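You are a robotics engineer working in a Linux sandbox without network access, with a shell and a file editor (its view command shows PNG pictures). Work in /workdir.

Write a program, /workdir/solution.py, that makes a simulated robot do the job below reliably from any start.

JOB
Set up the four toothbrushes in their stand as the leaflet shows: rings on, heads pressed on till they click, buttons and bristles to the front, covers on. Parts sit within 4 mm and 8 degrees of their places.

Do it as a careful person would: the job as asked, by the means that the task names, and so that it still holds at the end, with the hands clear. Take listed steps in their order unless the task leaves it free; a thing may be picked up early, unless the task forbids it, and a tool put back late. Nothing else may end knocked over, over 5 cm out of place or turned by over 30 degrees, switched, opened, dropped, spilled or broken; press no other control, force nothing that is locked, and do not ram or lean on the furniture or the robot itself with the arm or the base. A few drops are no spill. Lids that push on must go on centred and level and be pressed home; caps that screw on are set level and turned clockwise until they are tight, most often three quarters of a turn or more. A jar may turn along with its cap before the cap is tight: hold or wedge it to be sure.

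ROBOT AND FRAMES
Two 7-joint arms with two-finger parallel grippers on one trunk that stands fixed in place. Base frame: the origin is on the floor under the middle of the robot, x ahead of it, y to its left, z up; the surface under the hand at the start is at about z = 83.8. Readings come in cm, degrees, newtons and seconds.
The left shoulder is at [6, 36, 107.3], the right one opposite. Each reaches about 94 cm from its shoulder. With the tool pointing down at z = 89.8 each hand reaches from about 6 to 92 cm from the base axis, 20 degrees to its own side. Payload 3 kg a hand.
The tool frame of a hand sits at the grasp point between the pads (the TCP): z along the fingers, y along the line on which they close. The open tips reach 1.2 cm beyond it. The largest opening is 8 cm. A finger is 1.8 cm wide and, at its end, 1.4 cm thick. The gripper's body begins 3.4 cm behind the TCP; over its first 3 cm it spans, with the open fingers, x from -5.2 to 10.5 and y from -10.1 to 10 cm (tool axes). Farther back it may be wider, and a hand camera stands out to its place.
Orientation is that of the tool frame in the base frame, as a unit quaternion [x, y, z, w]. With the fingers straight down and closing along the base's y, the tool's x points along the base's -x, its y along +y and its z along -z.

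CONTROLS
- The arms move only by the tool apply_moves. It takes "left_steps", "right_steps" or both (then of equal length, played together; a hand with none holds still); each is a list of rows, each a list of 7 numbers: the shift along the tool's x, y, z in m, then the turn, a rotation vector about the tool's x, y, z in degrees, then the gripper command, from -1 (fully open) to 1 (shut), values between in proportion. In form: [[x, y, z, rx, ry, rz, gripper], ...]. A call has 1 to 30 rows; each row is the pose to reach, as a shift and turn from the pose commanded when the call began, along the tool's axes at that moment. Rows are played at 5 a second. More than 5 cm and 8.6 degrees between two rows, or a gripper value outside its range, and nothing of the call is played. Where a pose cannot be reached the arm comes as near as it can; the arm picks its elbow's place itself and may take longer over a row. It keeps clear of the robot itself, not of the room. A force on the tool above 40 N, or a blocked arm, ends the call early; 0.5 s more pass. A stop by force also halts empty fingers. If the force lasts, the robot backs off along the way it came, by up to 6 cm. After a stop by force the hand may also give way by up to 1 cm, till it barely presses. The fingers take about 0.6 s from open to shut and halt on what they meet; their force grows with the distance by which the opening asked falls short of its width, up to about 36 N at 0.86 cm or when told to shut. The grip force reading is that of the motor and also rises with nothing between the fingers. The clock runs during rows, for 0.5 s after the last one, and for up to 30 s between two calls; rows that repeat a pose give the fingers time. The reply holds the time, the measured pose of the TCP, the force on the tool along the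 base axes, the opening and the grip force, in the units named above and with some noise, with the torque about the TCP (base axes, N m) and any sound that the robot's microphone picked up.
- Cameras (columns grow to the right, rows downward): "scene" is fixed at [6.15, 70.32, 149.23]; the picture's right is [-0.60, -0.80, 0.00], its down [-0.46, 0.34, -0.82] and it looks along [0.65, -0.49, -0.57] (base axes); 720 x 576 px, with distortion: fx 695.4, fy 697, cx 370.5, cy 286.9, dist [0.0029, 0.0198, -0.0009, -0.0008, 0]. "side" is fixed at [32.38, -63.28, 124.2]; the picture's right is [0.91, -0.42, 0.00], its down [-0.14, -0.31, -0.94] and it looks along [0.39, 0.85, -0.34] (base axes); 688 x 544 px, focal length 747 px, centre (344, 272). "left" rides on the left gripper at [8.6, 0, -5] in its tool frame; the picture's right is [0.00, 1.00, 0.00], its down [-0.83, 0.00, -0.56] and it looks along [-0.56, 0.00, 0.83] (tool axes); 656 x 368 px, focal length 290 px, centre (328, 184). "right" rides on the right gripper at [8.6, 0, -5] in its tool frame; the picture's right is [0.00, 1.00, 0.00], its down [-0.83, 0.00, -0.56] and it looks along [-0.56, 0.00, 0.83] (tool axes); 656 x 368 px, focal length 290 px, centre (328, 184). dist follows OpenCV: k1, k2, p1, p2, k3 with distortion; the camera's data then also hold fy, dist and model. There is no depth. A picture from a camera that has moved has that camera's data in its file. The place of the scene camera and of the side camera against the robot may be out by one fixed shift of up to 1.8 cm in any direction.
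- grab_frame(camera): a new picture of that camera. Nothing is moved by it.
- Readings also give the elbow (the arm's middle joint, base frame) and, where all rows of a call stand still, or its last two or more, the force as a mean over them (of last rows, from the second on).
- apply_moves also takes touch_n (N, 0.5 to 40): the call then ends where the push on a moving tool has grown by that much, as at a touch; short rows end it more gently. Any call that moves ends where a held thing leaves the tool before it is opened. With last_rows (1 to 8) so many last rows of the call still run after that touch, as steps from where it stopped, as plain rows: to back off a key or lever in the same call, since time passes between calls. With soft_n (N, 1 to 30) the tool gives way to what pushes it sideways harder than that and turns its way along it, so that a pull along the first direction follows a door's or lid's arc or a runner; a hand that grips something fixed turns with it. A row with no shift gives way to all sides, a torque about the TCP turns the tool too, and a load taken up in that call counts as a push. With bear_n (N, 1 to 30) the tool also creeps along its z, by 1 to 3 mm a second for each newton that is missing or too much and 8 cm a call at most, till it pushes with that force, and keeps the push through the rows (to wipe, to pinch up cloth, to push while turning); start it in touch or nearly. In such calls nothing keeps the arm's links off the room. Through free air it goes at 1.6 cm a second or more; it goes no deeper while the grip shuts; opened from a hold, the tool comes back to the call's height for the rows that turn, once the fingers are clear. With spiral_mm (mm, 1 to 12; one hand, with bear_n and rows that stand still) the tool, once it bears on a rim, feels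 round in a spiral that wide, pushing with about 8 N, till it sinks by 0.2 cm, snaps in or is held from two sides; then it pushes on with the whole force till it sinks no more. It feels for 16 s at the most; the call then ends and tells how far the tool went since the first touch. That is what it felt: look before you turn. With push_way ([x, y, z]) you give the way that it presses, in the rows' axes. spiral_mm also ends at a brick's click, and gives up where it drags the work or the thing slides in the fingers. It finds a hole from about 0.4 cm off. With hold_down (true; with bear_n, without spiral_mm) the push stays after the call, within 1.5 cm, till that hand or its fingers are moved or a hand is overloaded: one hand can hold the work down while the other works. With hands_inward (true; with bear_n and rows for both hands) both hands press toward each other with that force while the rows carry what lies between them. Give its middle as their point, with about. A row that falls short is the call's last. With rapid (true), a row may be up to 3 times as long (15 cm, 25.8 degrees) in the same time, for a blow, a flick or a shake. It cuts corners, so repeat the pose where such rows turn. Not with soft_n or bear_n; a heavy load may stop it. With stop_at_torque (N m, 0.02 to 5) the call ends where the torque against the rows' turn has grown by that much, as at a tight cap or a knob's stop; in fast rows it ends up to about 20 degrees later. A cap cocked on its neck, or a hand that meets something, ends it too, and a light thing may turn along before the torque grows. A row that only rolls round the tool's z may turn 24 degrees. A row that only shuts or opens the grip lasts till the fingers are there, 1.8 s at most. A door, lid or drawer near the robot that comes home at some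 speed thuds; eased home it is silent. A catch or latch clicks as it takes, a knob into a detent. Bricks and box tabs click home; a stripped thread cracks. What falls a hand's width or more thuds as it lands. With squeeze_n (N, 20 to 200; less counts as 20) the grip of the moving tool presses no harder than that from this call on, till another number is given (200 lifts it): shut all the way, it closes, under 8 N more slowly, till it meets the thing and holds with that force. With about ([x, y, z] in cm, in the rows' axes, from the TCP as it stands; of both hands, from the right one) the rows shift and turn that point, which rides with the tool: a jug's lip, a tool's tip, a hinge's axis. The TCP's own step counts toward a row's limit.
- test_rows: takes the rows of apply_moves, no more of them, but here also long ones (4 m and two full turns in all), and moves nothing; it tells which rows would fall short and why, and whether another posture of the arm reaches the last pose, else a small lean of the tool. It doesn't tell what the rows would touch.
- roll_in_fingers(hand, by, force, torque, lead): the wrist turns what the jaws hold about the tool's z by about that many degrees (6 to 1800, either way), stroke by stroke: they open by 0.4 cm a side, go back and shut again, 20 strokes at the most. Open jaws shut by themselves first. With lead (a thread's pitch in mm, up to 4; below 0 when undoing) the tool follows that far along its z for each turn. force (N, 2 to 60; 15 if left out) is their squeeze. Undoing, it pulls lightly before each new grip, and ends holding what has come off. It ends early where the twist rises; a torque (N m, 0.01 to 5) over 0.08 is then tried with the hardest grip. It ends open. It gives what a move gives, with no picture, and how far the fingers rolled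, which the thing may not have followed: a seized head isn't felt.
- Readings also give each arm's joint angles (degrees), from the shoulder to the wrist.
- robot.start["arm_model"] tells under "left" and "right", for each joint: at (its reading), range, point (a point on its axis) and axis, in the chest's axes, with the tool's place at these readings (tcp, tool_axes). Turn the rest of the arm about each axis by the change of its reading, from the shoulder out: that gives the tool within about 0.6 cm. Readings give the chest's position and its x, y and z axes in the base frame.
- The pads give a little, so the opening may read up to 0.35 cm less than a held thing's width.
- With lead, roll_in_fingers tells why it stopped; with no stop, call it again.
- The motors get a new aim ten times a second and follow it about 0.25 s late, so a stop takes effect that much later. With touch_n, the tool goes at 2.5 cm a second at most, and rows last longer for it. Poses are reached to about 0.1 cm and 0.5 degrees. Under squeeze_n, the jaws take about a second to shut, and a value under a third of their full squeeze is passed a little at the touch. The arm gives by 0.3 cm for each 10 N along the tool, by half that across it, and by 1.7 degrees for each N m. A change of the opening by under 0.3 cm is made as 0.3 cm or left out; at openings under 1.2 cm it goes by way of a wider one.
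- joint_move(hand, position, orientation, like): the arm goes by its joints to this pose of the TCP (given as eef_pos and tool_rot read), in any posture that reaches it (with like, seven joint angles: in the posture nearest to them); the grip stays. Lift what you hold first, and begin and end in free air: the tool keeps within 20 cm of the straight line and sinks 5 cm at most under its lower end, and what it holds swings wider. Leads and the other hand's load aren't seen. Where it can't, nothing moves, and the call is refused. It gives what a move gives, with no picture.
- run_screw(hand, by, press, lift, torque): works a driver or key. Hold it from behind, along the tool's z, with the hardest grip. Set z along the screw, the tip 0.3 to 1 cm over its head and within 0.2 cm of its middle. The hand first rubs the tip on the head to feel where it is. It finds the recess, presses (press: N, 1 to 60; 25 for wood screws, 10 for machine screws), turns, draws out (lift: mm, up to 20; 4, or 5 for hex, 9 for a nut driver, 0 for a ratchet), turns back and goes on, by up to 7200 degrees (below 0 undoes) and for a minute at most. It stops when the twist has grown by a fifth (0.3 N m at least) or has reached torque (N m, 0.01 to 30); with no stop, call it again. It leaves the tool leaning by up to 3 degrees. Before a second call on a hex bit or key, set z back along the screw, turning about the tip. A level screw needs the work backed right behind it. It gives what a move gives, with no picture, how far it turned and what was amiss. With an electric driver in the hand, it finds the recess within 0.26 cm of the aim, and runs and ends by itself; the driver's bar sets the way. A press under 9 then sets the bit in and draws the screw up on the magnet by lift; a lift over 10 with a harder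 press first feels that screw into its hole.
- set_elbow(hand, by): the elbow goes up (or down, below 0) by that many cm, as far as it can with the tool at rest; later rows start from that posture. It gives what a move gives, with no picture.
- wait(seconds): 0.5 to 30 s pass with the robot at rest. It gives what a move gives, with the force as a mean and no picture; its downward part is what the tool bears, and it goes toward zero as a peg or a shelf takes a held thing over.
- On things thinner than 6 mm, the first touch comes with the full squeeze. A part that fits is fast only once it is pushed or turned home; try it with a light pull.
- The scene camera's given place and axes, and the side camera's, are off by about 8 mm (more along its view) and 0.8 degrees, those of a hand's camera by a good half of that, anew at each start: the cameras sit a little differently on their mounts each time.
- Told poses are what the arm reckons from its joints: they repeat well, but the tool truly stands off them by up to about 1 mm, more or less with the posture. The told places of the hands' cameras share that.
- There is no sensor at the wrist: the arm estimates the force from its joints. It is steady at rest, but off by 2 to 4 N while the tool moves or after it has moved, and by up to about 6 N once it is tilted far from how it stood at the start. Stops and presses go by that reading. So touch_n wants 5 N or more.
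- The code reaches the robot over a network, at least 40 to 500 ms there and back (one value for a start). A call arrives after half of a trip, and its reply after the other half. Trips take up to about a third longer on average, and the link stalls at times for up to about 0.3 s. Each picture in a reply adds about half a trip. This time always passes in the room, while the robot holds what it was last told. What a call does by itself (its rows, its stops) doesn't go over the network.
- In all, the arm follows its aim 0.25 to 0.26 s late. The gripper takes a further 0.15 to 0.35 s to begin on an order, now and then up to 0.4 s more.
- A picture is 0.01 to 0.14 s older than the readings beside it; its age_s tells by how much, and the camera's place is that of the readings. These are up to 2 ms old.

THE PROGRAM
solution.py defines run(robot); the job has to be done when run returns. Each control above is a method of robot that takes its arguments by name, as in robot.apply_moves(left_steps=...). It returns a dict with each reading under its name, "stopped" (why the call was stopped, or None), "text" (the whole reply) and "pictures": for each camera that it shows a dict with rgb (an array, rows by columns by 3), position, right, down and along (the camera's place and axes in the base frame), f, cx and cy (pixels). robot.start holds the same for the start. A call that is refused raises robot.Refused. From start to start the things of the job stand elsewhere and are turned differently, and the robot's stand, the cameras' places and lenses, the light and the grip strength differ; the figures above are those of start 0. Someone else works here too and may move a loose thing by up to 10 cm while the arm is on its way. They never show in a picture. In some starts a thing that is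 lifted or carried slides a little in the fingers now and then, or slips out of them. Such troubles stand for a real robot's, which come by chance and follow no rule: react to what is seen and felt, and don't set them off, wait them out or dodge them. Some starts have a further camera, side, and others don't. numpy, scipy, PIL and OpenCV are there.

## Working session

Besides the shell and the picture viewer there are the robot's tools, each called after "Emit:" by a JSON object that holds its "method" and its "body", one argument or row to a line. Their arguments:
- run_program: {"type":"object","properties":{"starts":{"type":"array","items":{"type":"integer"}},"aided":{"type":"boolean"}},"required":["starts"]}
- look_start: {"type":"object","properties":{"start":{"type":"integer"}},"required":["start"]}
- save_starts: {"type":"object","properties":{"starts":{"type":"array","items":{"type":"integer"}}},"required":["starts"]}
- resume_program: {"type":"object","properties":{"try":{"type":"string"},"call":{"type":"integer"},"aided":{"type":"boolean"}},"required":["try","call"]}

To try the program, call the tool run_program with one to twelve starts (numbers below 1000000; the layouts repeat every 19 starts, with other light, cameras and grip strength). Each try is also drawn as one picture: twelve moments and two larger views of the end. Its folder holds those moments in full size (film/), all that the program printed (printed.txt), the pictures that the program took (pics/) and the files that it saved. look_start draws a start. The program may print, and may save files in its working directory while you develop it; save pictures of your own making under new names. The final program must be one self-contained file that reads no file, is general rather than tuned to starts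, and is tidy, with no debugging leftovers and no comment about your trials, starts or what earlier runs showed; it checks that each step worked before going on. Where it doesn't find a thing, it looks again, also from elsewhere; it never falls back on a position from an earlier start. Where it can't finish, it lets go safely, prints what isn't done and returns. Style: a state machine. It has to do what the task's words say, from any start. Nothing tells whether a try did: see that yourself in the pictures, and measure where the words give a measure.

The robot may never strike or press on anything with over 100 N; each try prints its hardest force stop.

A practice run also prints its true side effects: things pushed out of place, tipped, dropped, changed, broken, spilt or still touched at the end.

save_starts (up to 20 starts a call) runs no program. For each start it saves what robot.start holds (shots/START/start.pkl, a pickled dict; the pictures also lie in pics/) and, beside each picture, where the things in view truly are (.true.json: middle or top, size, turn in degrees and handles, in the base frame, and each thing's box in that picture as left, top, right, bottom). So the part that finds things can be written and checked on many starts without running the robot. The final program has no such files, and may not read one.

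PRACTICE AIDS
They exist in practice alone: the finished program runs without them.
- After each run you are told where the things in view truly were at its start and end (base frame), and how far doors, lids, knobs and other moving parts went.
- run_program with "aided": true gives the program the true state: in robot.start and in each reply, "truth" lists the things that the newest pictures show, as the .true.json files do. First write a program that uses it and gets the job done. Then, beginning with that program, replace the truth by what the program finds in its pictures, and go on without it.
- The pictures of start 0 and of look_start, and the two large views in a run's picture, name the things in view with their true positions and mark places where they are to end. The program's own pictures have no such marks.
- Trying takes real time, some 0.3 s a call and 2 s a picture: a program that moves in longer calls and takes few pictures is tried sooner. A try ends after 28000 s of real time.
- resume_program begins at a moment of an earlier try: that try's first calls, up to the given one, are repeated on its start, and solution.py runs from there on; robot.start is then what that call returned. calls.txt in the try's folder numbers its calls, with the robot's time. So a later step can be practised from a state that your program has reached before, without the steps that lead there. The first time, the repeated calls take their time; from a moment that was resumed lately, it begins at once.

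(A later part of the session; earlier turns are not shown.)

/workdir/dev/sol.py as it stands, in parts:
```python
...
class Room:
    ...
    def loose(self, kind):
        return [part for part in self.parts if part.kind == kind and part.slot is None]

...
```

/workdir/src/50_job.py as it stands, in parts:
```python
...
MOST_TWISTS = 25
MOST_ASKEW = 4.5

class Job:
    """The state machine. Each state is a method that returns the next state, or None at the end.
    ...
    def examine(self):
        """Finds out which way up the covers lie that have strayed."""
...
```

```bash
cd /workdir; cat src/20_vision.py
```

```text
# --------------------------------------------------------------------------- pictures

# colour: middle hue, hue tolerance, least saturation
HUES = {
    "teal": (174, 24, 0.30), "purple": (277, 24, 0.35), "pink": (334, 16, 0.22),
    "red": (0, 15, 0.48), "orange": (22, 12, 0.52), "yellow": (56, 10, 0.42),
    "green": (122, 28, 0.32), "blue": (213, 20, 0.25), "bristle": (213, 20, 0.45),
    "tray": (40, 9, 0.18),
}


def likeness(colour, rgb):
    """0 to 1: how well balanced pixels (the counter is grey at 0.5) match a colour."""
    hsv = cv2.cvtColor(np.ascontiguousarray(rgb, np.float32).reshape(-1, 1, 3), cv2.COLOR_RGB2HSV)
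    hue, saturation, value = np.moveaxis(hsv.reshape(rgb.shape), -1, 0)
    if colour in HUES:
        middle, tolerance, least = HUES[colour]
        if colour == "orange":
            middle = middle + 8 * ramp(value, 0.35, 0.55) * ramp(saturation, 0.35, 0.65)
        if colour in RING_COLOURS:  # glare makes their tops pale
            least = least * (1 - 0.45 * ramp(value, 0.52, 0.64))
        if colour == "yellow":
            tolerance = tolerance + 10 * ramp(saturation, 0.62, 0.78)
        return (ramp(np.abs(wrap(hue - middle)) / tolerance, 1.0, 0.6)
                * ramp(saturation, 0.8 * least, 1.15 * least) * ramp(value, 0.05, 0.12))
    if colour == "black":
        return ramp(value, 0.26, 0.16)
    if colour == "button":
        return ramp(saturation, 0.34, 0.22) * ramp(value, 0.2, 0.32)
    if colour == "white":
        return ramp(saturation, 0.40, 0.22) * ramp(value, 0.12, 0.25)
    if colour == "counter":
        return ramp(saturation, 0.2, 0.1)
    if colour == "steel":
        return ramp(saturation, 0.5, 0.3)
    return np.ones_like(value)


def blueness(rgb):
    return (rgb[..., 2] - rgb[..., 0]) / (rgb[..., 2] + rgb[..., 0] + 0.05)


def grain(rgb):
    """How speckled a picture is round each pixel: about 0.045 on the counter, 0.01 on smooth things and edges."""
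    light = cv2.GaussianBlur(rgb.mean(2), (0, 0), 0.5)
    return np.sqrt(np.abs(cv2.cornerMinEigenVal(light, 3))) / (light + 0.05)


class Camera:
    """What is known of a hand's camera: its error on the mount and its colour cast."""

    def __init__(self):
        self.error = np.zeros(6)
        self.gain = np.full(3, 1 / 290.0)


class View:
    """One picture of a hand's camera, with the tool's pose and opening at that moment.

    `load` is the shape and pose of a held part that is in the way.
    """

    def __init__(self, picture, camera, tool, gap, load=None):
        axes = np.column_stack([picture["right"], picture["down"], picture["along"]])
        self.told = pose(picture["position"], Rotation.from_matrix(axes).as_matrix())
        self.picture = picture
        self.raw = picture["rgb"]
        self.focal = picture["f"]
        self.centre = np.array([picture["cx"], picture["cy"]]) - 0.5
        self.size = np.array(self.raw.shape[1::-1])
        self.camera = camera
        self.tool = tool
        self.gap = round(gap, 1)
        self.load = load
        self.refresh()

    def refresh(self):
        self.place()
        self.rgb = (self.raw * self.camera.gain).astype(np.float32)
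        self._maps = {}

    def place(self):
        self.frame = self.told @ pose(self.camera.error[:3], turn(self.camera.error[3:]))
        self.eye = self.frame[:3, 3]

    def project(self, points):
        """Pixels and depths of points."""
        local = (np.asarray(points, float) - self.eye) @ self.frame[:3, :3]
        depth = local[..., 2]
        return local[..., :2] / np.maximum(depth, 0.01)[..., None] * self.focal + self.centre, depth

    def rays(self, pixels):
        local = np.concatenate([(pixels - self.centre) / self.focal, np.ones(pixels.shape[:-1] + (1,))], -1)
        return local @ self.frame[:3, :3].T / norm(local)[..., None]

    def on_level(self, pixels, z):
        rays = self.rays(pixels)
        return self.eye + rays * ((z - self.eye[2]) / rays[..., 2])[..., None]

    def within(self, pixels, margin=2):
        return ((pixels >= margin) & (pixels < self.size - 1 - margin)).all(-1)

    def outside(self, hulls):
        """Mask of the pixels in which none of these convex bodies shows. Each is given by its corners."""
        mask = np.ones(self.raw.shape[:2], np.uint8)
        for points in hulls:
            pixels, depth = self.project(points)
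            if depth.max() > 1:
                cv2.fillConvexPoly(mask, cv2.convexHull(pixels.clip(-4000, 4000).astype(np.int32)), 0)
        return mask

    def free(self):
        """Mask of the pixels that the fingers and their load leave free."""
        if "free" not in self._maps:
            bodies = [apply(self.tool, piece.points) for piece in gripper_shape(self.gap, 0.2).pieces[:6]]
            if self.load:
                bodies += [apply(self.load[1], piece.points * [1.25, 1.25, 1]) for piece in self.load[0].solids]
            self._maps["free"] = self.outside(bodies)
        return self._maps["free"]

    def without(self, bodies):
        """A copy in which these bodies, given as (shape, pose) pairs, count as out of sight."""
        view = copy.copy(self)
        hulls = [apply(frame, 1.2 * piece.points - 0.2 * piece.middle)
                 for shape, frame in bodies for piece in shape.solids]
        view._maps = {**self._maps, "free": self.free() & self.outside(hulls)}
        return view

    def colour_map(self, colour):
        if colour not in self._maps:
            self._maps[colour] = likeness(colour, self.rgb)
            if colour == "white":
                self._maps[colour] *= ramp(grain(self.rgb), 0.03, 0.015) * (1 - self.colour_map("tray"))
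            if colour == "counter":
                self._maps[colour] *= ramp(grain(self.rgb), 0.01, 0.02)
        return self._maps[colour]

    def look_up(self, image, points):
        """Values of `image` where the points show, and whether they are in sight."""
        pixels, depth = self.project(points)
        seen = self.within(pixels) & (depth > 2)
        column, row = np.moveaxis(np.where(seen[..., None], pixels + 0.5, 0).astype(int), -1, 0)
        return image[row, column], seen & (self.free()[row, column] > 0)

    def top_view(self, image, grid, z):
        """`image` redrawn on a level grid at height z, and where that is in sight."""
        points = np.dstack([grid, np.full(grid.shape[:2], z)])
        pixels, depth = self.project(points)
        pixels = pixels.astype(np.float32)
        seen = cv2.remap(self.free(), pixels, None, cv2.INTER_NEAREST) > 0
        seen &= self.within(pixels) & (depth > 2) & (norm(points - self.eye) < 48)
        return cv2.remap(image, pixels, None, cv2.INTER_LINEAR), seen


STATED_COUNTER_HEIGHT = 83.8
WORK_AREA = ((50.0, 98.0), (-55.0, 85.0))


@functools.cache
def level_grid(step, area=WORK_AREA):
    return np.dstack(np.meshgrid(np.arange(*area[0], step), np.arange(*area[1], step), indexing="ij"))


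# --------------------------------------------------------------------------- calibration

def triangulate(views):
    """Points of the room that show alike in two of the views."""
    sift, matcher, found = cv2.SIFT_create(2500), cv2.BFMatcher(), []
    features = [sift.detectAndCompute(cv2.cvtColor(view.raw, cv2.COLOR_RGB2GRAY), view.free()) for view in views]
    for (a, (keys_a, looks_a)), (b, (keys_b, looks_b)) in itertools.combinations(zip(views, features), 2):
        if min(len(keys_a), len(keys_b)) < 10 or not 4 < norm(a.eye - b.eye) < 32:
            continue
        pairs = [best for best, second in matcher.knnMatch(looks_a, looks_b, k=2)
                 if best.distance < 0.75 * second.distance]
        if not pairs:
            continue
        rays_a = a.rays(np.array([keys_a[pair.queryIdx].pt for pair in pairs]))
        rays_b = b.rays(np.array([keys_b[pair.trainIdx].pt for pair in pairs]))
        across = np.cross(rays_a, rays_b)
        sine = np.maximum(norm(across), 1e-6)
        along = (np.cross(b.eye - a.eye, rays_b) * across).sum(1) / sine ** 2
        miss = np.abs(across @ (b.eye - a.eye)) / sine
        good = (sine > 0.12) & (along > 8) & (along < 60) & (miss < 1.0)
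        found.append(a.eye + rays_a[good] * along[good, None])
    return np.vstack(found + [np.zeros((0, 3))])


def counter_matches(views, height, reach):
    """Patches of the counter seen in two views: rows of view, view, pixel, pixel."""
    step, half = 0.08, 14
    grid = level_grid(step)
    textures, sights = [], []
    for view in views:
        texture, seen = view.top_view(view.raw.mean(2, dtype=np.float32), grid, height)
        textures.append(cv2.GaussianBlur(texture, (0, 0), 1) - cv2.GaussianBlur(texture, (0, 0), 5))
        sights.append(cv2.erode(seen.astype(np.uint8), np.ones((2 * half + 1,) * 2)))
    rows, wide = [], half + reach
    for i, j in itertools.combinations(range(len(views)), 2):
        for a, b in np.argwhere((sights[i] & sights[j])[wide:-wide:20, wide:-wide:20]) * 20 + wide:
            patch = textures[i][a - half:a + half + 1, b - half:b + half + 1]
            if np.median(np.abs(patch)) < 1.5:
                continue
            fits = cv2.matchTemplate(textures[j][a - wide:a + wide + 1, b - wide:b + wide + 1], patch,
                                     cv2.TM_CCOEFF_NORMED)
            r, c = np.unravel_index(fits.argmax(), fits.shape)
            if fits[r, c] < 0.72 or min(r, c) == 0 or max(r, c) == 2 * reach:
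                continue
            before, after = fits[[r - 1, r], [c, c - 1]], fits[[r + 1, r], [c, c + 1]]
            bend = before + after - 2 * fits[r, c]
            if bend.max() < -0.03:
                moved = grid[a, b] + step * (np.array([r, c]) - reach + 0.5 * (before - after) / bend)
                rows.append([i, j, *views[i].project([*grid[a, b], height])[0],
                             *views[j].project([*moved, height])[0]])
    return np.array(rows).reshape(-1, 6)


def calibrate(views):
    """Finds the camera's error and colour cast from the counter's grain.

    Returns points on the counter, or None if the views have too little of it in common.
    """
    camera = views[0].camera
    heights = triangulate(views)[:, 2]
    heights = heights[np.abs(heights - views[0].eye[2] + 30) < 20]
    if len(heights) < 20:
        return None
    crowd = np.abs(heights[:, None] - heights) < 1.0
    state = np.append(camera.error, np.median(heights[crowd[crowd.sum(1).argmax()]]))

    def landings(state):
        camera.error = state[:6]
        first, second = np.zeros((2, len(rows), 3))
        for index, view in enumerate(views):
            view.place()
            first[rows[:, 0] == index] = view.on_level(rows[rows[:, 0] == index, 2:4], state[6])
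            second[rows[:, 1] == index] = view.on_level(rows[rows[:, 1] == index, 4:6], state[6])
        return first, second

    def misfit(free, fixed):
        first, second = landings(np.append(free, fixed))
        return np.concatenate([(first - second)[:, :2].ravel(), 0.02 * free[:6]])

    for reach, scale in ((24, 0.1), (8, 0.04), (3, 0.03)):
        rows = counter_matches(views, state[6], reach)
        if len(rows) < 60:
            return None
        state = least_squares(misfit, state, loss="cauchy", f_scale=scale, args=([],)).x
        landings(state)
    if abs(state[6] - STATED_COUNTER_HEIGHT) < 0.4:
        state[6] = STATED_COUNTER_HEIGHT
        state[:6] = least_squares(misfit, state[:6], loss="cauchy", f_scale=0.03, args=(state[6:],)).x
    first, second = landings(state)
    good = norm(first - second) < 0.08
    if good.sum() < 60:
        return None
    colours = []
    for index, view in enumerate(views):
        column, row = rows[good & (rows[:, 0] == index), 2:4].astype(int).T
        colours.append(cv2.blur(view.raw, (7, 7))[row, column].astype(float))
    colours = np.vstack(colours)
    cast = np.median(colours / colours.mean(1, keepdims=True), axis=0)
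    camera.gain = 0.5 / (cast * np.median(colours.mean(1)))
    for view in views:
        view.refresh()
    return first[good]


# --------------------------------------------------------------------------- fitting shapes to pictures

def first_hits(view, pixels, bodies):
    """For each pixel the body and the piece that it shows (-1 for none), and the distance."""
    rays = view.rays(pixels)
    body_hit, piece_hit = np.full((2, len(rays)), -1)
    distance = np.full(len(rays), np.inf)
    for number, (shape, frame) in enumerate(bodies):
        eye, local = apply(inverse(frame), view.eye), rays @ frame[:3, :3]
        for index, piece in enumerate(shape.pieces):
            entry = piece.entry(eye, local) if piece.distance(eye) > 0 else distance
            nearer = entry < distance
            body_hit[nearer], piece_hit[nearer], distance[nearer] = number, index, entry[nearer]
    return body_hit, piece_hit, distance


def outline(view, shape, frame, others, spacing=2.5):
    """The shape's visible edges: points in its frame, pixels, outward normals, colour on each side."""
    found = []
    for index, piece in enumerate(shape.pieces):
        pixels, depth = view.project(apply(frame, piece.points))
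        if depth.min() < 2:
            continue
        corners = cv2.convexHull(pixels.astype(np.float32), returnPoints=False)[:, 0]
        sides = pixels[np.roll(corners, -1)] - pixels[corners]
        lengths = np.maximum(norm(sides), 1e-6)
        ends = np.cumsum(lengths)
        marks = np.arange(spacing / 2, ends[-1], max(spacing, ends[-1] / 200))
        side = np.searchsorted(ends, marks)
        share = (1 - (ends[side] - marks) / lengths[side])[:, None]
        points = piece.points[corners[side]] * (1 - share) + piece.points[np.roll(corners, -1)[side]] * share
        normals = sides[side][:, ::-1] * [1, -1] / lengths[side, None]
        normals *= np.sign(((pixels[corners[side]] - pixels.mean(0)) * normals).sum(1))[:, None]
        found.append(np.column_stack([points, normals, np.full(len(side), index)]))
    found = np.vstack(found + [np.zeros((0, 6))])
    pixels, _ = view.project(apply(frame, found[:, :3]))
    inside = view.within(pixels, 4)
    found, pixels = found[inside], pixels[inside]
    points, normals, owner = found[:, :3], found[:, 3:5], found[:, 5].astype(int)
    bodies = [(shape, frame), (gripper_shape(view.gap, 0.12), view.tool), *others]
    body, piece, distance = first_hits(view, np.vstack([pixels - 1.2 * normals, pixels + 1.5 * normals]), bodies)
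    colours = np.array([piece.colour for piece in shape.pieces] + [""])
    shown = np.where(body == 0, colours[np.where(body == 0, piece, -1)], "")
    count = len(points)
    hidden = (body[count:] > 0) & (distance[count:] < norm(apply(frame, points) - view.eye) - 0.3)
    keep = (shown[:count] == colours[owner]) & (shown[count:] != colours[owner]) & ~hidden
    return points[keep], pixels[keep], normals[keep], colours[owner][keep], shown[count:][keep]


def edge_candidates(view, pixels, normals, inner, outer, reach):
    """The three likeliest edges along each normal: offsets in pixels, and weights."""
    steps = np.arange(-reach - 3, reach + 4)
    tangents = normals[:, ::-1] * [-1, 1]
    line = pixels[:, None] + steps[None, :, None] * normals[:, None]
    profile = np.mean([cv2.remap(view.rgb, (line + k * tangents[:, None]).astype(np.float32), None,
                                 cv2.INTER_LINEAR, borderMode=cv2.BORDER_REPLICATE) for k in (-1, 0, 1)], axis=0)
    change = profile[:, 2:] - profile[:, :-2]
    light = change.mean(2)
    slope = np.sqrt(light ** 2 + ((change - light[..., None]) ** 2).sum(2))
    left, middle, right = slope[:, 1:-3], slope[:, 2:-2], slope[:, 3:-1]
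    within, beyond = profile[:, 1:-5], profile[:, 5:-1]
    weight = np.where((middle >= left) & (middle > right), middle / (middle + 0.08), 0.0)
    for colour, around in set(zip(inner, outer)):
        mine = (inner == colour) & (outer == around)
        if colour == "hole":
            gate = ramp(beyond[mine].mean(2) - within[mine].mean(2), 0.0, 0.08)
        elif colour == "opening":
            gate = likeness(around, beyond[mine]) * ramp(beyond[mine].max(2) - within[mine].max(2), -0.05, 0.1)
        elif colour == "mouth":
            gate = ramp(middle[mine] / (within[mine].mean(2) + beyond[mine].mean(2) + 0.05), 0.04, 0.1)
        elif colour == "blue":
            gate = (ramp(blueness(within[mine]) - blueness(beyond[mine]), 0.02, 0.12)
                    * ramp(blueness(within[mine]), -0.12, 0.0) * ramp(blueness(beyond[mine]), 0.22, 0.1))
        else:
            gate = likeness(colour, within[mine])
            if colour in HUES or colour == "black":
                gate = gate * (1 - 0.9 * likeness(colour, beyond[mine]))
            elif around in HUES:
                gate = gate * likeness(around, beyond[mine])
        weight[mine] *= gate
    offset = steps[3:-3] + 0.5 * (left - right) / np.minimum(left + right - 2 * middle, -1e-6)
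    best = np.argsort(-weight, axis=1)[:, :3]
    weight = np.take_along_axis(weight, best, 1)
    return np.where(weight > 0, np.take_along_axis(offset, best, 1), 0.0), weight


class Fit:
    """A fitted pose. `support` is the share of its edges that the pictures bear out."""

    def __init__(self, frame, borne_out, colours):
        self.frame = frame
        self.borne_out = borne_out
        self.colours = colours
        self.count = len(borne_out)
        self.support = self.support_of(*set(colours) - {"opening", "mouth"})
        self.score = 0.0

    def support_of(self, *colours):
        mine = np.isin(self.colours, colours)
        return float(self.borne_out[mine].mean()) if mine.sum() >= 8 else 0.0


class Doubt:
    """How far off a pose may be: shifts along and turns about the axes of the frame `about`."""

    def __init__(self, about, shifts, turns):
        self.about = about
        self.sizes = np.array([*shifts, *turns], float)


def fit(shape, guess, views, doubt, others=(), reach=0.35):
    """Moves a shape from `guess` onto its edges in the views.

    `others` are (shape, pose) pairs that may hide it. `reach` is how far edges are sought at first.
    """
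    firmness = np.diag(1 / np.append(doubt.sizes, 0.3) ** 2)
    state = np.zeros(7)

    def frame_at(state):
        return doubt.about @ pose(state[:3], turn(state[3:6])) @ inverse(doubt.about) @ guess

    for share in (1.0, 0.5, 0.25, 0.0):
        frame, lines = frame_at(state), []
        for view in views:
            hiding = [*others, view.load] if view.load else others
            points, pixels, normals, inner, outer = outline(view, shape, frame, hiding)
            if not len(points):
                continue
            spots = apply(frame, points)
            depth = view.project(spots)[1]
            width = int(np.clip(share * reach * view.focal / np.median(depth), 2, 30))
            across = np.column_stack([normals, -((pixels - view.centre) * normals).sum(1) / view.focal])
            by_shift = across @ view.frame[:3, :3].T @ doubt.about[:3, :3] * (view.focal / depth)[:, None]
            by_turn = np.radians(np.cross(apply(inverse(doubt.about), spots) - state[:3], by_shift))
            lines.append((np.column_stack([by_shift, by_turn, np.ones(len(points))]), inner,
                          np.full(len(points), width), *edge_candidates(view, pixels, normals, inner, outer, width)))
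        if not lines:
            return Fit(guess, np.zeros(0), np.zeros(0, str))
        slopes, colours, widths, offsets, weights = (np.concatenate(column) for column in zip(*lines))
        origin = np.append(state[:6], 0.0)
        for narrowing in (0.8, 0.55, 0.4, 0.3, 0.3):
            blur = np.maximum(narrowing * widths, 0.6)[:, None]
            miss = offsets - (slopes @ (state - origin))[:, None]
            pull = weights * np.exp(-0.5 * (miss / blur) ** 2)
            total = pull.sum(1)
            trust = total / (total + 0.15)
            target = (pull * offsets).sum(1) / np.maximum(total, 1e-9) + slopes @ origin
            information = slopes.T @ (slopes * trust[:, None]) + firmness
            state = np.linalg.solve(information, slopes.T @ (trust * target))
    borne_out = ((np.abs(miss) < 1.0) & (weights > 0.15)).any(1)
    return Fit(frame_at(state), borne_out, colours)
```

```bash
cd /workdir; export OMP_NUM_THREADS=1; sed -i 's/^MOST_ASKEW = 4.5/MOST_ASKEW = 4.0/' src/50_job.py; cat > dev/exam.py <<'E'
# dev: examine two covers after the first survey, then stop
_survey6 = Job.survey
def _survey7(self):
    _survey6(self)
    for cover in self.room.loose("cover")[:3]:
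        cover.in_doubt = True
    self.examine()
    return None
Job.survey = _survey7
E
python3 dev/build.py dev/hook.py dev/exam.py; cat dev/drop2.py dev/drops.txt; cat src/30_arm.py
```

```text
# dev: open the fingers in mid-carry on purpose, to practise the recovery
_PLAN = eval(open("/workdir/dev/drops.txt").read()); _SEEN = collections.Counter()
_carry = Job.carry
def _carry3(self):
    m, arm = self.move, self.move.arm
    if not fallen(m.part.frame) and not getattr(m.part, "counted", 0):
        m.part.counted = 1; _SEEN[m.part.kind] += 1
        share = _PLAN.get((m.part.kind, _SEEN[m.part.kind]))
        if share:
            path = Route(self.room, arm, m.before_target()).find()
            poses = paced([arm.tool, *path], 1.1 if m.part.kind == "handle" else 1.8); n = int(share * len(poses))
            while n > 24:
                arm.play(poses[:20]); poses, n = poses[20:], n - 20
            rows = arm.rows(poses[:n + 4])
            for r in rows[arm.side + "_steps"][max(0, n - 2):]: r[6] = 1 - (arm.gap + (2.6 if m.part.kind == "head" else 1.0)) / 4
            _say("    DROP", m.part, "from", (poses[n] @ arm.in_hand)[:3, 3])
            arm.readings.update(self.robot.apply_moves(**rows), heard=""); arm.load = None; arm.shut()
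            raise Setback(f"the {m.part} was dropped on purpose")
    return _carry(self)
Job.carry = _carry3
MOST_SETBACKS = 16
{("ring",1):0.99,("head",2):0.99,("cover",1):0.99,("ring",3):0.5,("head",4):0.45}


# --------------------------------------------------------------------------- arms

class Setback(Exception):
    """A step didn't go as planned."""


UPPER_ARM, ELBOW_OFFSET, FOREARM, WRIST_OFFSET, HAND_LENGTH = 32.66, 8.25, 39.28, 8.8, 21.04
LONGEST_STRETCH = 71.5
MIDDLE_ROLL, ROLL_PLAY = -45.0, 152.0


class Posture:
    """How an arm stands, elbow up, with its tool at a pose.

    With a `lean` below 0 the upper arm leans back, and the shoulder may swing round to its stop.
    With an `excess` above 0 the arm is at or beyond one of its limits.
    """

    def __init__(self, shoulder, tool):
        along = tool[:3, 2]
        self.flange = tool[:3, 3] - HAND_LENGTH * along
        forearm = self.flange - shoulder
        for _ in range(3):
            outward = forearm - (forearm @ along) * along
            outward /= norm(outward)
            self.wrist = self.flange - WRIST_OFFSET * outward
            self.stretch = norm(self.wrist - shoulder)
            line = (self.wrist - shoulder) / self.stretch
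            above = UP - line[2] * line
            run = min(UPPER_ARM, (UPPER_ARM ** 2 - FOREARM ** 2 + self.stretch ** 2) / (2 * self.stretch))
            self.elbow = shoulder + run * line + math.sqrt(UPPER_ARM ** 2 - run ** 2) * above / norm(above)
            forearm = (self.wrist - self.elbow) / norm(self.wrist - self.elbow)
        self.across = np.cross(outward, along)
        self.lean = (self.elbow - shoulder) @ heading(bearing(line)) - ELBOW_OFFSET
        roll = np.sign(shoulder[1]) * math.degrees(math.atan2(-outward @ tool[:3, 1], -outward @ tool[:3, 0]))
        self.roll = wrap(roll - MIDDLE_ROLL) + MIDDLE_ROLL
        self.bend = angle_between(forearm, along)
        self.swivel = angle_between(np.cross(forearm, along), np.cross(forearm, shoulder - self.elbow))
        self.excess = max(self.stretch - LONGEST_STRETCH, 30 - self.stretch, (self.swivel - 135) / 10,
                          max(abs(self.roll - MIDDLE_ROLL) - ROLL_PLAY, 14 - self.bend, self.bend - 148) / 10)
        self.possible = self.excess < 0

    def distance(self, points):
        """Least distance of the points from the forearm and the wrist."""
        least = np.inf
        for start, end in ((self.elbow, self.wrist + 7 * self.across), (self.elbow, self.wrist - 7 * self.across),
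                           (self.wrist, self.flange)):
            share = np.clip((points - start) @ (end - start) / norm(end - start) ** 2, 0, 1)
            least = min(least, norm(points - start - share[:, None] * (end - start)).min(initial=np.inf) - 6.0)
        return least


def between(first, second, share):
    swing = turn_vector(second @ inverse(first))
    return pose(first[:3, 3] + share * (second[:3, 3] - first[:3, 3]), turn(share * swing) @ first[:3, :3])


def paced(path, step):
    """Poses a row apart along a path, `step` apart at the most, easing off at both its ends."""
    ends = np.cumsum([0, *(max(distance / step, angle / 7.5, 0.05) for distance, angle in map(apart, path, path[1:]))])
    shares = np.linspace(0, 1, math.ceil(1.5 * ends[-1]) + 1)[1:]
    marks = np.interp((3 - 2 * shares) * shares ** 2 * ends[-1], ends, range(len(path)))
    legs = np.minimum(marks.astype(int), len(path) - 2)
    return [between(path[leg], path[leg + 1], mark - leg) for leg, mark in zip(legs, marks)]


class Arm:
    """One arm, with its latest readings and its camera."""

    def __init__(self, robot, side, readings):
        self.robot = robot
        self.side = side
        self.readings = readings
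        self.sign = 1 if side == "left" else -1
        self.shoulder = np.array(readings["chest position"]) + [6.0, 36.0 * self.sign, 0.0]
        self.camera = Camera()
        self.calibrated = False
        self.first_joints = list(readings[side + "_joint angles"])
        self.grip = 1 - self.gap / 4
        self.load = None
        self.in_hand = None

    @property
    def tool(self):
        rotation = Rotation.from_quat(self.readings[self.side + "_tool_rot"])
        return pose(self.readings[self.side + "_eef_pos"], rotation.as_matrix())

    @property
    def gap(self):
        return min(8.0, max(0.0, self.readings[self.side + "_finger_gap"]))

    @property
    def span(self):
        """The opening that the fingers have or are about to take."""
        return self.gap if self.load else 4 * (1 - self.grip)

    def rows(self, poses):
        steps = [inverse(self.tool) @ each for each in poses]
        return {self.side + "_steps": [[*map(float, step[:3, 3] / 100), *map(float, turn_vector(step)), self.grip]
                                       for step in steps]}

    def play(self, poses, **options):
        """Plays one row for each pose. Returns why the call stopped early, if it did."""
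        reply = self.robot.apply_moves(**self.rows(poses), **options)
        self.readings.update(reply, heard=reply.get("heard", ""))
        if self.load and self.gap < 0.2:
            lost, self.load = self.load, None
            raise Setback(f"the {lost} slipped out of the fingers")
        if self.load and "left the tool" in (reply["stopped"] or ""):
            raise Setback(f"the {self.load} slid in the fingers")
        return reply["stopped"]

    def follow(self, path):
        """Goes through the poses of a path: slowly with a load, else briskly from corner to corner."""
        if self.load:
            poses = paced([self.tool, *path], 1.1 if self.load.kind == "handle" else 1.8)
        else:
            poses = [each for leg in zip([self.tool, *path], path) for each in paced(leg, 3.5)]
        poses.append(poses[-1])
        for first in range(0, len(poses), 29):
            part = poses[first:first + 29]
            stopped = self.play([between(self.tool, part[0], 0.5), *part] if first else part)
            if stopped or any(np.greater(apart(self.tool, part[-1]), (2, 8))):
                raise Setback(f"the {self.side} arm didn't get through: {stopped or 'it fell short'}")
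        if any(np.greater(apart(self.tool, path[-1]), (0.12, 0.8))):
            self.play([path[-1]] * 2)

    def twisted(self):
        """Whether the elbow has wandered far from its usual place."""
        return norm(Posture(self.shoulder, self.tool).elbow - self.readings[self.side + "_elbow"]) > 12

    def untwist(self, goal):
        """Goes through free air to a pose, into the posture that the arm had at first."""
        self.readings.update(self.robot.joint_move(
            hand=self.side, position=goal[:3, 3].tolist(),
            orientation=Rotation.from_matrix(goal[:3, :3]).as_quat().tolist(), like=self.first_joints))

    def feel_towards(self, goal, force, step=0.35):
        """Goes slowly to a pose. Returns whether it met something on the way."""
        count = int(np.clip(apart(self.tool, goal)[0] / step, 2, 28))
        poses = [between(self.tool, goal, min(1, i / count)) for i in range(1, count + 2)]
        return bool(self.play(poses, touch_n=force))

    def lower_to(self, goal, force, slack):
        """Feels its way down to a pose. Returns whether it got within `slack` of it.

        The force reading is unsteady, so a first stop on the way is tried again, slower and a little harder.
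        """
        for push, step in ((force, 0.35), (force + 3, 0.15)):
            self.feel_towards(goal, push, step)
            if self.tool[2, 3] < goal[2, 3] + slack:
                return True
        return False

    def feel_round(self):
        """Bears down on a rim and feels round in a spiral for the way in."""
        self.play([self.tool] * 3, bear_n=10, spiral_mm=5, push_way=[float(share) for share in -self.tool[2, :3]])

    def press_towards(self, goal, force):
        """Presses down towards a pose that lies beyond a stop, then takes the push off. Returns what was heard."""
        stopped = self.feel_towards(goal, force, step=0.15)
        heard = self.readings["heard"]
        if not stopped:  # the next rows count from the pose that was asked for, not from where the tool got
            self.play([raised(self.tool, self.tool[2, 3] - goal[2, 3] - 0.15)] * 2)
        return heard

    def aim_opening(self, gap):
        """Sets the opening that the fingers take during the next move."""
        self.grip = 1 - gap / 4

    def open_to(self, gap):
        self.aim_opening(gap)
        self.load = None
        self.play([self.tool] * 3)

    def shut(self):
        """Closes gently, so as not to knock a light part round, then takes the full grip."""
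        self.grip = 1.0
        for squeeze in (20, 200):
            self.play([self.tool] * 2, squeeze_n=squeeze)

    def held_body(self):
        return (self.load.shape, self.tool @ self.in_hand) if self.load else None

    def look(self):
        picture = self.robot.grab_frame(camera=self.side)["pictures"][self.side]
        return View(picture, self.camera, self.tool, self.gap, self.held_body())
```

Emit:
{"method": "run_program", "body": {
  "starts": [33,34],
  "aided": true
}}

```text
start 33: the program ran to its end; ended at 217 s after 66 calls; force stops 0; side effects: none; picture: runs/042_start33/film.png
truly, at the start (base frame, cm): toothbrush stand middle [81.8, 17.9, 85.6], turned -90.0 degrees; teal toothbrush handle middle [80.5, 43.3, 92.0], turned -90.0 degrees; yellow marker ring middle [73.1, 51.1, 85.0], turned -20.0 degrees; blue brush cover middle [74.6, 0.1, 85.8], turned -89.0 degrees; black toothbrush handle middle [80.5, 56.5, 92.0], turned -90.0 degrees; red marker ring middle [71.5, 36.7, 85.0], turned -90.0 degrees; blue brush cover middle [74.7, -6.5, 85.8], turned -89.0 degrees; pink toothbrush handle middle [80.5, 36.7, 92.0], turned -90.0 degrees; green marker ring middle [72.9, 58.1, 85.0], turned 66.0 degrees; blue brush cover middle [74.7, -13.1, 85.8], turned -89.0 degrees; purple toothbrush handle middle [80.5, 49.9, 92.0], turned -90.0 degrees; orange marker ring middle [71.5, 43.3, 85.0], turned -90.0 degrees; blue brush cover middle [74.8, -19.7, 85.8], turned -89.0 degrees; white brush head middle [83.5, 0.2, 88.2], turned -89.0 degrees; white brush head middle [83.6, -6.4, 88.2], turned -49.0 degrees; white brush head middle [83.7, -13.0, 88.2], turned -119.0 degrees
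truly, at the end (base frame, cm): toothbrush stand middle [81.8, 17.9, 85.6], turned -90.0 degrees; teal toothbrush handle middle [80.5, 43.3, 92.0], turned -90.0 degrees; yellow marker ring middle [73.1, 51.1, 85.0], turned -20.0 degrees; blue brush cover middle [74.6, 0.1, 85.8], turned -89.0 degrees; black toothbrush handle middle [80.5, 56.5, 92.0], turned -90.0 degrees; red marker ring middle [71.5, 36.7, 85.0], turned -90.0 degrees; blue brush cover middle [74.7, -6.5, 85.8], turned -89.0 degrees; pink toothbrush handle middle [80.5, 36.7, 92.0], turned -90.0 degrees; green marker ring middle [72.9, 58.1, 85.0], turned 66.0 degrees; blue brush cover middle [74.7, -13.1, 85.8], turned -89.0 degrees; purple toothbrush handle middle [80.5, 49.9, 92.0], turned -90.0 degrees; orange marker ring middle [71.5, 43.3, 85.0], turned -90.0 degrees; blue brush cover middle [74.8, -19.7, 85.8], turned -89.0 degrees; white brush head middle [83.5, 0.2, 88.2], turned -89.0 degrees; white brush head middle [83.6, -6.4, 88.2], turned -49.0 degrees; white brush head middle [83.7, -13.0, 88.2], turned -119.0 degrees
Not done: the handle of brush 1 from the left isn't fitted.
Not done: the handle of brush 2 from the left isn't fitted.
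Not done: the handle of brush 3 from the left isn't fitted.
Not done: the handle of brush 4 from the left isn't fitted.
Not done: the ring of brush 1 from the left isn't fitted.
Not done: the ring of brush 2 from the left isn't fitted.
Not done: the ring of brush 3 from the left isn't fitted.
Not done: the ring of brush 4 from the left isn't fitted.
Not done: the head of brush 1 from the left isn't fitted.
Not done: the head of brush 2 from the left isn't fitted.
Not done: the head of brush 3 from the left isn't fitted.
Not done: the head of brush 4 from the left isn't fitted.
Not done: the cover of brush 1 from the left isn't fitted.
Not done: the cover of brush 2 from the left isn't fitted.
Not done: the cover of brush 3 from the left isn't fitted.
Not done: the cover of brush 4 from the left isn't fitted.

start 34: the program ran to its end; ended at 173 s after 51 calls; force stops 0; side effects: none; picture: runs/042_start34/film.png
truly, at the start (base frame, cm): toothbrush stand middle [80.5, 5.0, 85.6], turned -91.0 degrees; teal toothbrush handle middle [82.1, 30.9, 92.0], turned -86.0 degrees; yellow marker ring middle [72.7, 36.8, 85.0], turned -86.0 degrees; blue brush cover middle [73.1, -12.9, 85.8], turned -81.0 degrees; black toothbrush handle middle [81.2, 44.0, 92.0], turned -86.0 degrees; red marker ring middle [73.7, 23.6, 85.0], turned -86.0 degrees; blue brush cover middle [74.1, -19.4, 85.8], turned -81.0 degrees; pink toothbrush handle middle [82.6, 24.3, 92.0], turned -86.0 degrees; green marker ring middle [74.1, 43.0, 85.0], turned -155.0 degrees; blue brush cover middle [75.1, -25.9, 85.8], turned -81.0 degrees; purple toothbrush handle middle [81.7, 37.5, 92.0], turned -86.0 degrees; orange marker ring middle [73.2, 30.2, 85.0],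 turned -86.0 degrees; blue brush cover middle [78.0, -34.1, 85.8], turned 52.0 degrees; white brush head middle [81.9, -11.5, 88.2], turned -81.0 degrees; white brush head middle [82.9, -18.1, 88.2], turned -41.0 degrees; white brush head middle [83.9, -24.5, 88.2], turned -111.0 degrees
truly, at the end (base frame, cm): toothbrush stand middle [80.5, 5.0, 85.6], turned -91.0 degrees; teal toothbrush handle middle [82.1, 30.9, 92.0], turned -86.0 degrees; yellow marker ring middle [72.7, 36.8, 85.0], turned -86.0 degrees; blue brush cover middle [73.1, -12.9, 85.8], turned -81.0 degrees; black toothbrush handle middle [81.2, 44.0, 92.0], turned -86.0 degrees; red marker ring middle [73.7, 23.6, 85.0], turned -86.0 degrees; blue brush cover middle [74.1, -19.4, 85.8], turned -81.0 degrees; pink toothbrush handle middle [82.6, 24.3, 92.0], turned -86.0 degrees; green marker ring middle [74.1, 43.0, 85.0], turned -155.0 degrees; blue brush cover middle [75.1, -25.9, 85.8], turned -81.0 degrees; purple toothbrush handle middle [81.7, 37.5, 92.0], turned -86.0 degrees; orange marker ring middle [73.2, 30.2, 85.0], turned -86.0 degrees; blue brush cover middle [78.0, -34.1, 85.8], turned 52.0 degrees; white brush head middle [81.9, -11.5, 88.2], turned -81.0 degrees; white brush head middle [82.9, -18.1, 88.2], turned -41.0 degrees; white brush head middle [83.9, -24.5, 88.2], turned -111.0 degrees
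Not done: the handle of brush 1 from the left isn't fitted.
Not done: the handle of brush 2 from the left isn't fitted.
Not done: the handle of brush 3 from the left isn't fitted.
Not done: the handle of brush 4 from the left isn't fitted.
Not done: the ring of brush 1 from the left isn't fitted.
Not done: the ring of brush 2 from the left isn't fitted.
Not done: the ring of brush 3 from the left isn't fitted.
Not done: the ring of brush 4 from the left isn't fitted.
Not done: the head of brush 1 from the left isn't fitted.
Not done: the head of brush 2 from the left isn't fitted.
Not done: the head of brush 3 from the left isn't fitted.
Not done: the head of brush 4 from the left isn't fitted.
Not done: the cover of brush 1 from the left isn't fitted.
Not done: the cover of brush 2 from the left isn't fitted.
Not done: the cover of brush 3 from the left isn't fitted.
Not done: the cover of brush 4 from the left isn't fitted.
```

```bash
cd /workdir; grep -h -E "sight_cover|!!|REACH" runs/042*/dev.txt | cut -c1-200; python3 dev/build.py final; python3 - <<'E'
import ast,re,collections
src=open('/workdir/solution.py').read()
print(len(src.splitlines()), max(map(len,src.splitlines())))
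t=ast.parse(src)
names=collections.Counter(re.findall(r'[A-Za-z_]\w*',src))
defs=set()
for n in ast.walk(t):
    if isinstance(n,(ast.FunctionDef,ast.ClassDef)): defs.add(n.name)
    if isinstance(n,ast.Name) and isinstance(n.ctx,ast.Store): defs.add(n.id)
    if isinstance(n,ast.Attribute) and isinstance(n.ctx,ast.Store): defs.add(n.attr)
    if isinstance(n,ast.arg): defs.add(n.arg)
    if isinstance(n,ast.alias): defs.add(n.asname or n.name)
print([d for d in defs if names[d]<2])
E
python3 -m pyflakes solution.py 2>&1 | head; cat src/00_head.py | head -60
```

```text
    sight_cover #15 4 views [74.69 -6.5  84.59] axis [-0.02 -0.02  1.  ] err [-0.04 -0.02  0.04] -1 lean 1.6/0
    sight_cover #19 4 views [74.58  0.07 84.59] axis [-0.  0.  1.] err [-0.03 -0.03  0.04] -2 lean 0.3/0
    sight_cover #22 3 views [ 74.72 -13.09  84.57] axis [ 0.   -0.01  1.  ] err [0.03 0.   0.02] -1 lean 0.3/0
    sight_cover #14 3 views [ 75.12 -25.87  84.6 ] axis [-0.  0.  1.] err [0.01 0.03 0.05] -0 lean 0.2/0
    sight_cover #17 3 views [ 73.06 -12.83  84.6 ] axis [-0.  0.  1.] err [-0.05  0.07  0.05] 0 lean 0.1/0
    sight_cover #20 3 views [ 74.08 -19.35  84.6 ] axis [-0. -0.  1.] err [-0.03  0.05  0.05] 0 lean 0.2/0
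2463 120
['__str__']
python3.13: No module named pyflakes
"""Sets up four electric toothbrushes in their stand: handles, rings, heads, covers.

Lengths are in cm and angles in degrees. Poses are 4 x 4 matrices. The frame of a part has
its origin in the middle of its foot, z up its axis and x towards its front.
"""
import collections
import copy
import dataclasses
import functools
import itertools
import math

import cv2
import numpy as np
from scipy.optimize import least_squares, linear_sum_assignment
from scipy.sparse import coo_matrix, csgraph
from scipy.spatial import ConvexHull, KDTree
from scipy.spatial.transform import Rotation

UP = np.array([0.0, 0.0, 1.0])


# --------------------------------------------------------------------------- poses

def pose(position=(0, 0, 0), rotation=None):
    result = np.eye(4)
    result[:3, 3] = position
    if rotation is not None:
        result[:3, :3] = rotation
    return result


def turn(vector):
    return Rotation.from_rotvec(vector, degrees=True).as_matrix()


def turn_vector(rotation):
    return Rotation.from_matrix(rotation[:3, :3]).as_rotvec(degrees=True)


def upright(position, yaw=0.0):
    return pose(position, turn(UP * yaw))


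def inverse(frame):
    return pose(-frame[:3, :3].T @ frame[:3, 3], frame[:3, :3].T)


def apply(frame, points):
    return np.asarray(points, float) @ frame[:3, :3].T + frame[:3, 3]


def shifted(frame, by):
    return pose(frame[:3, 3] + by, frame[:3, :3])


def raised(frame, by):
    return shifted(frame, UP * by)
```

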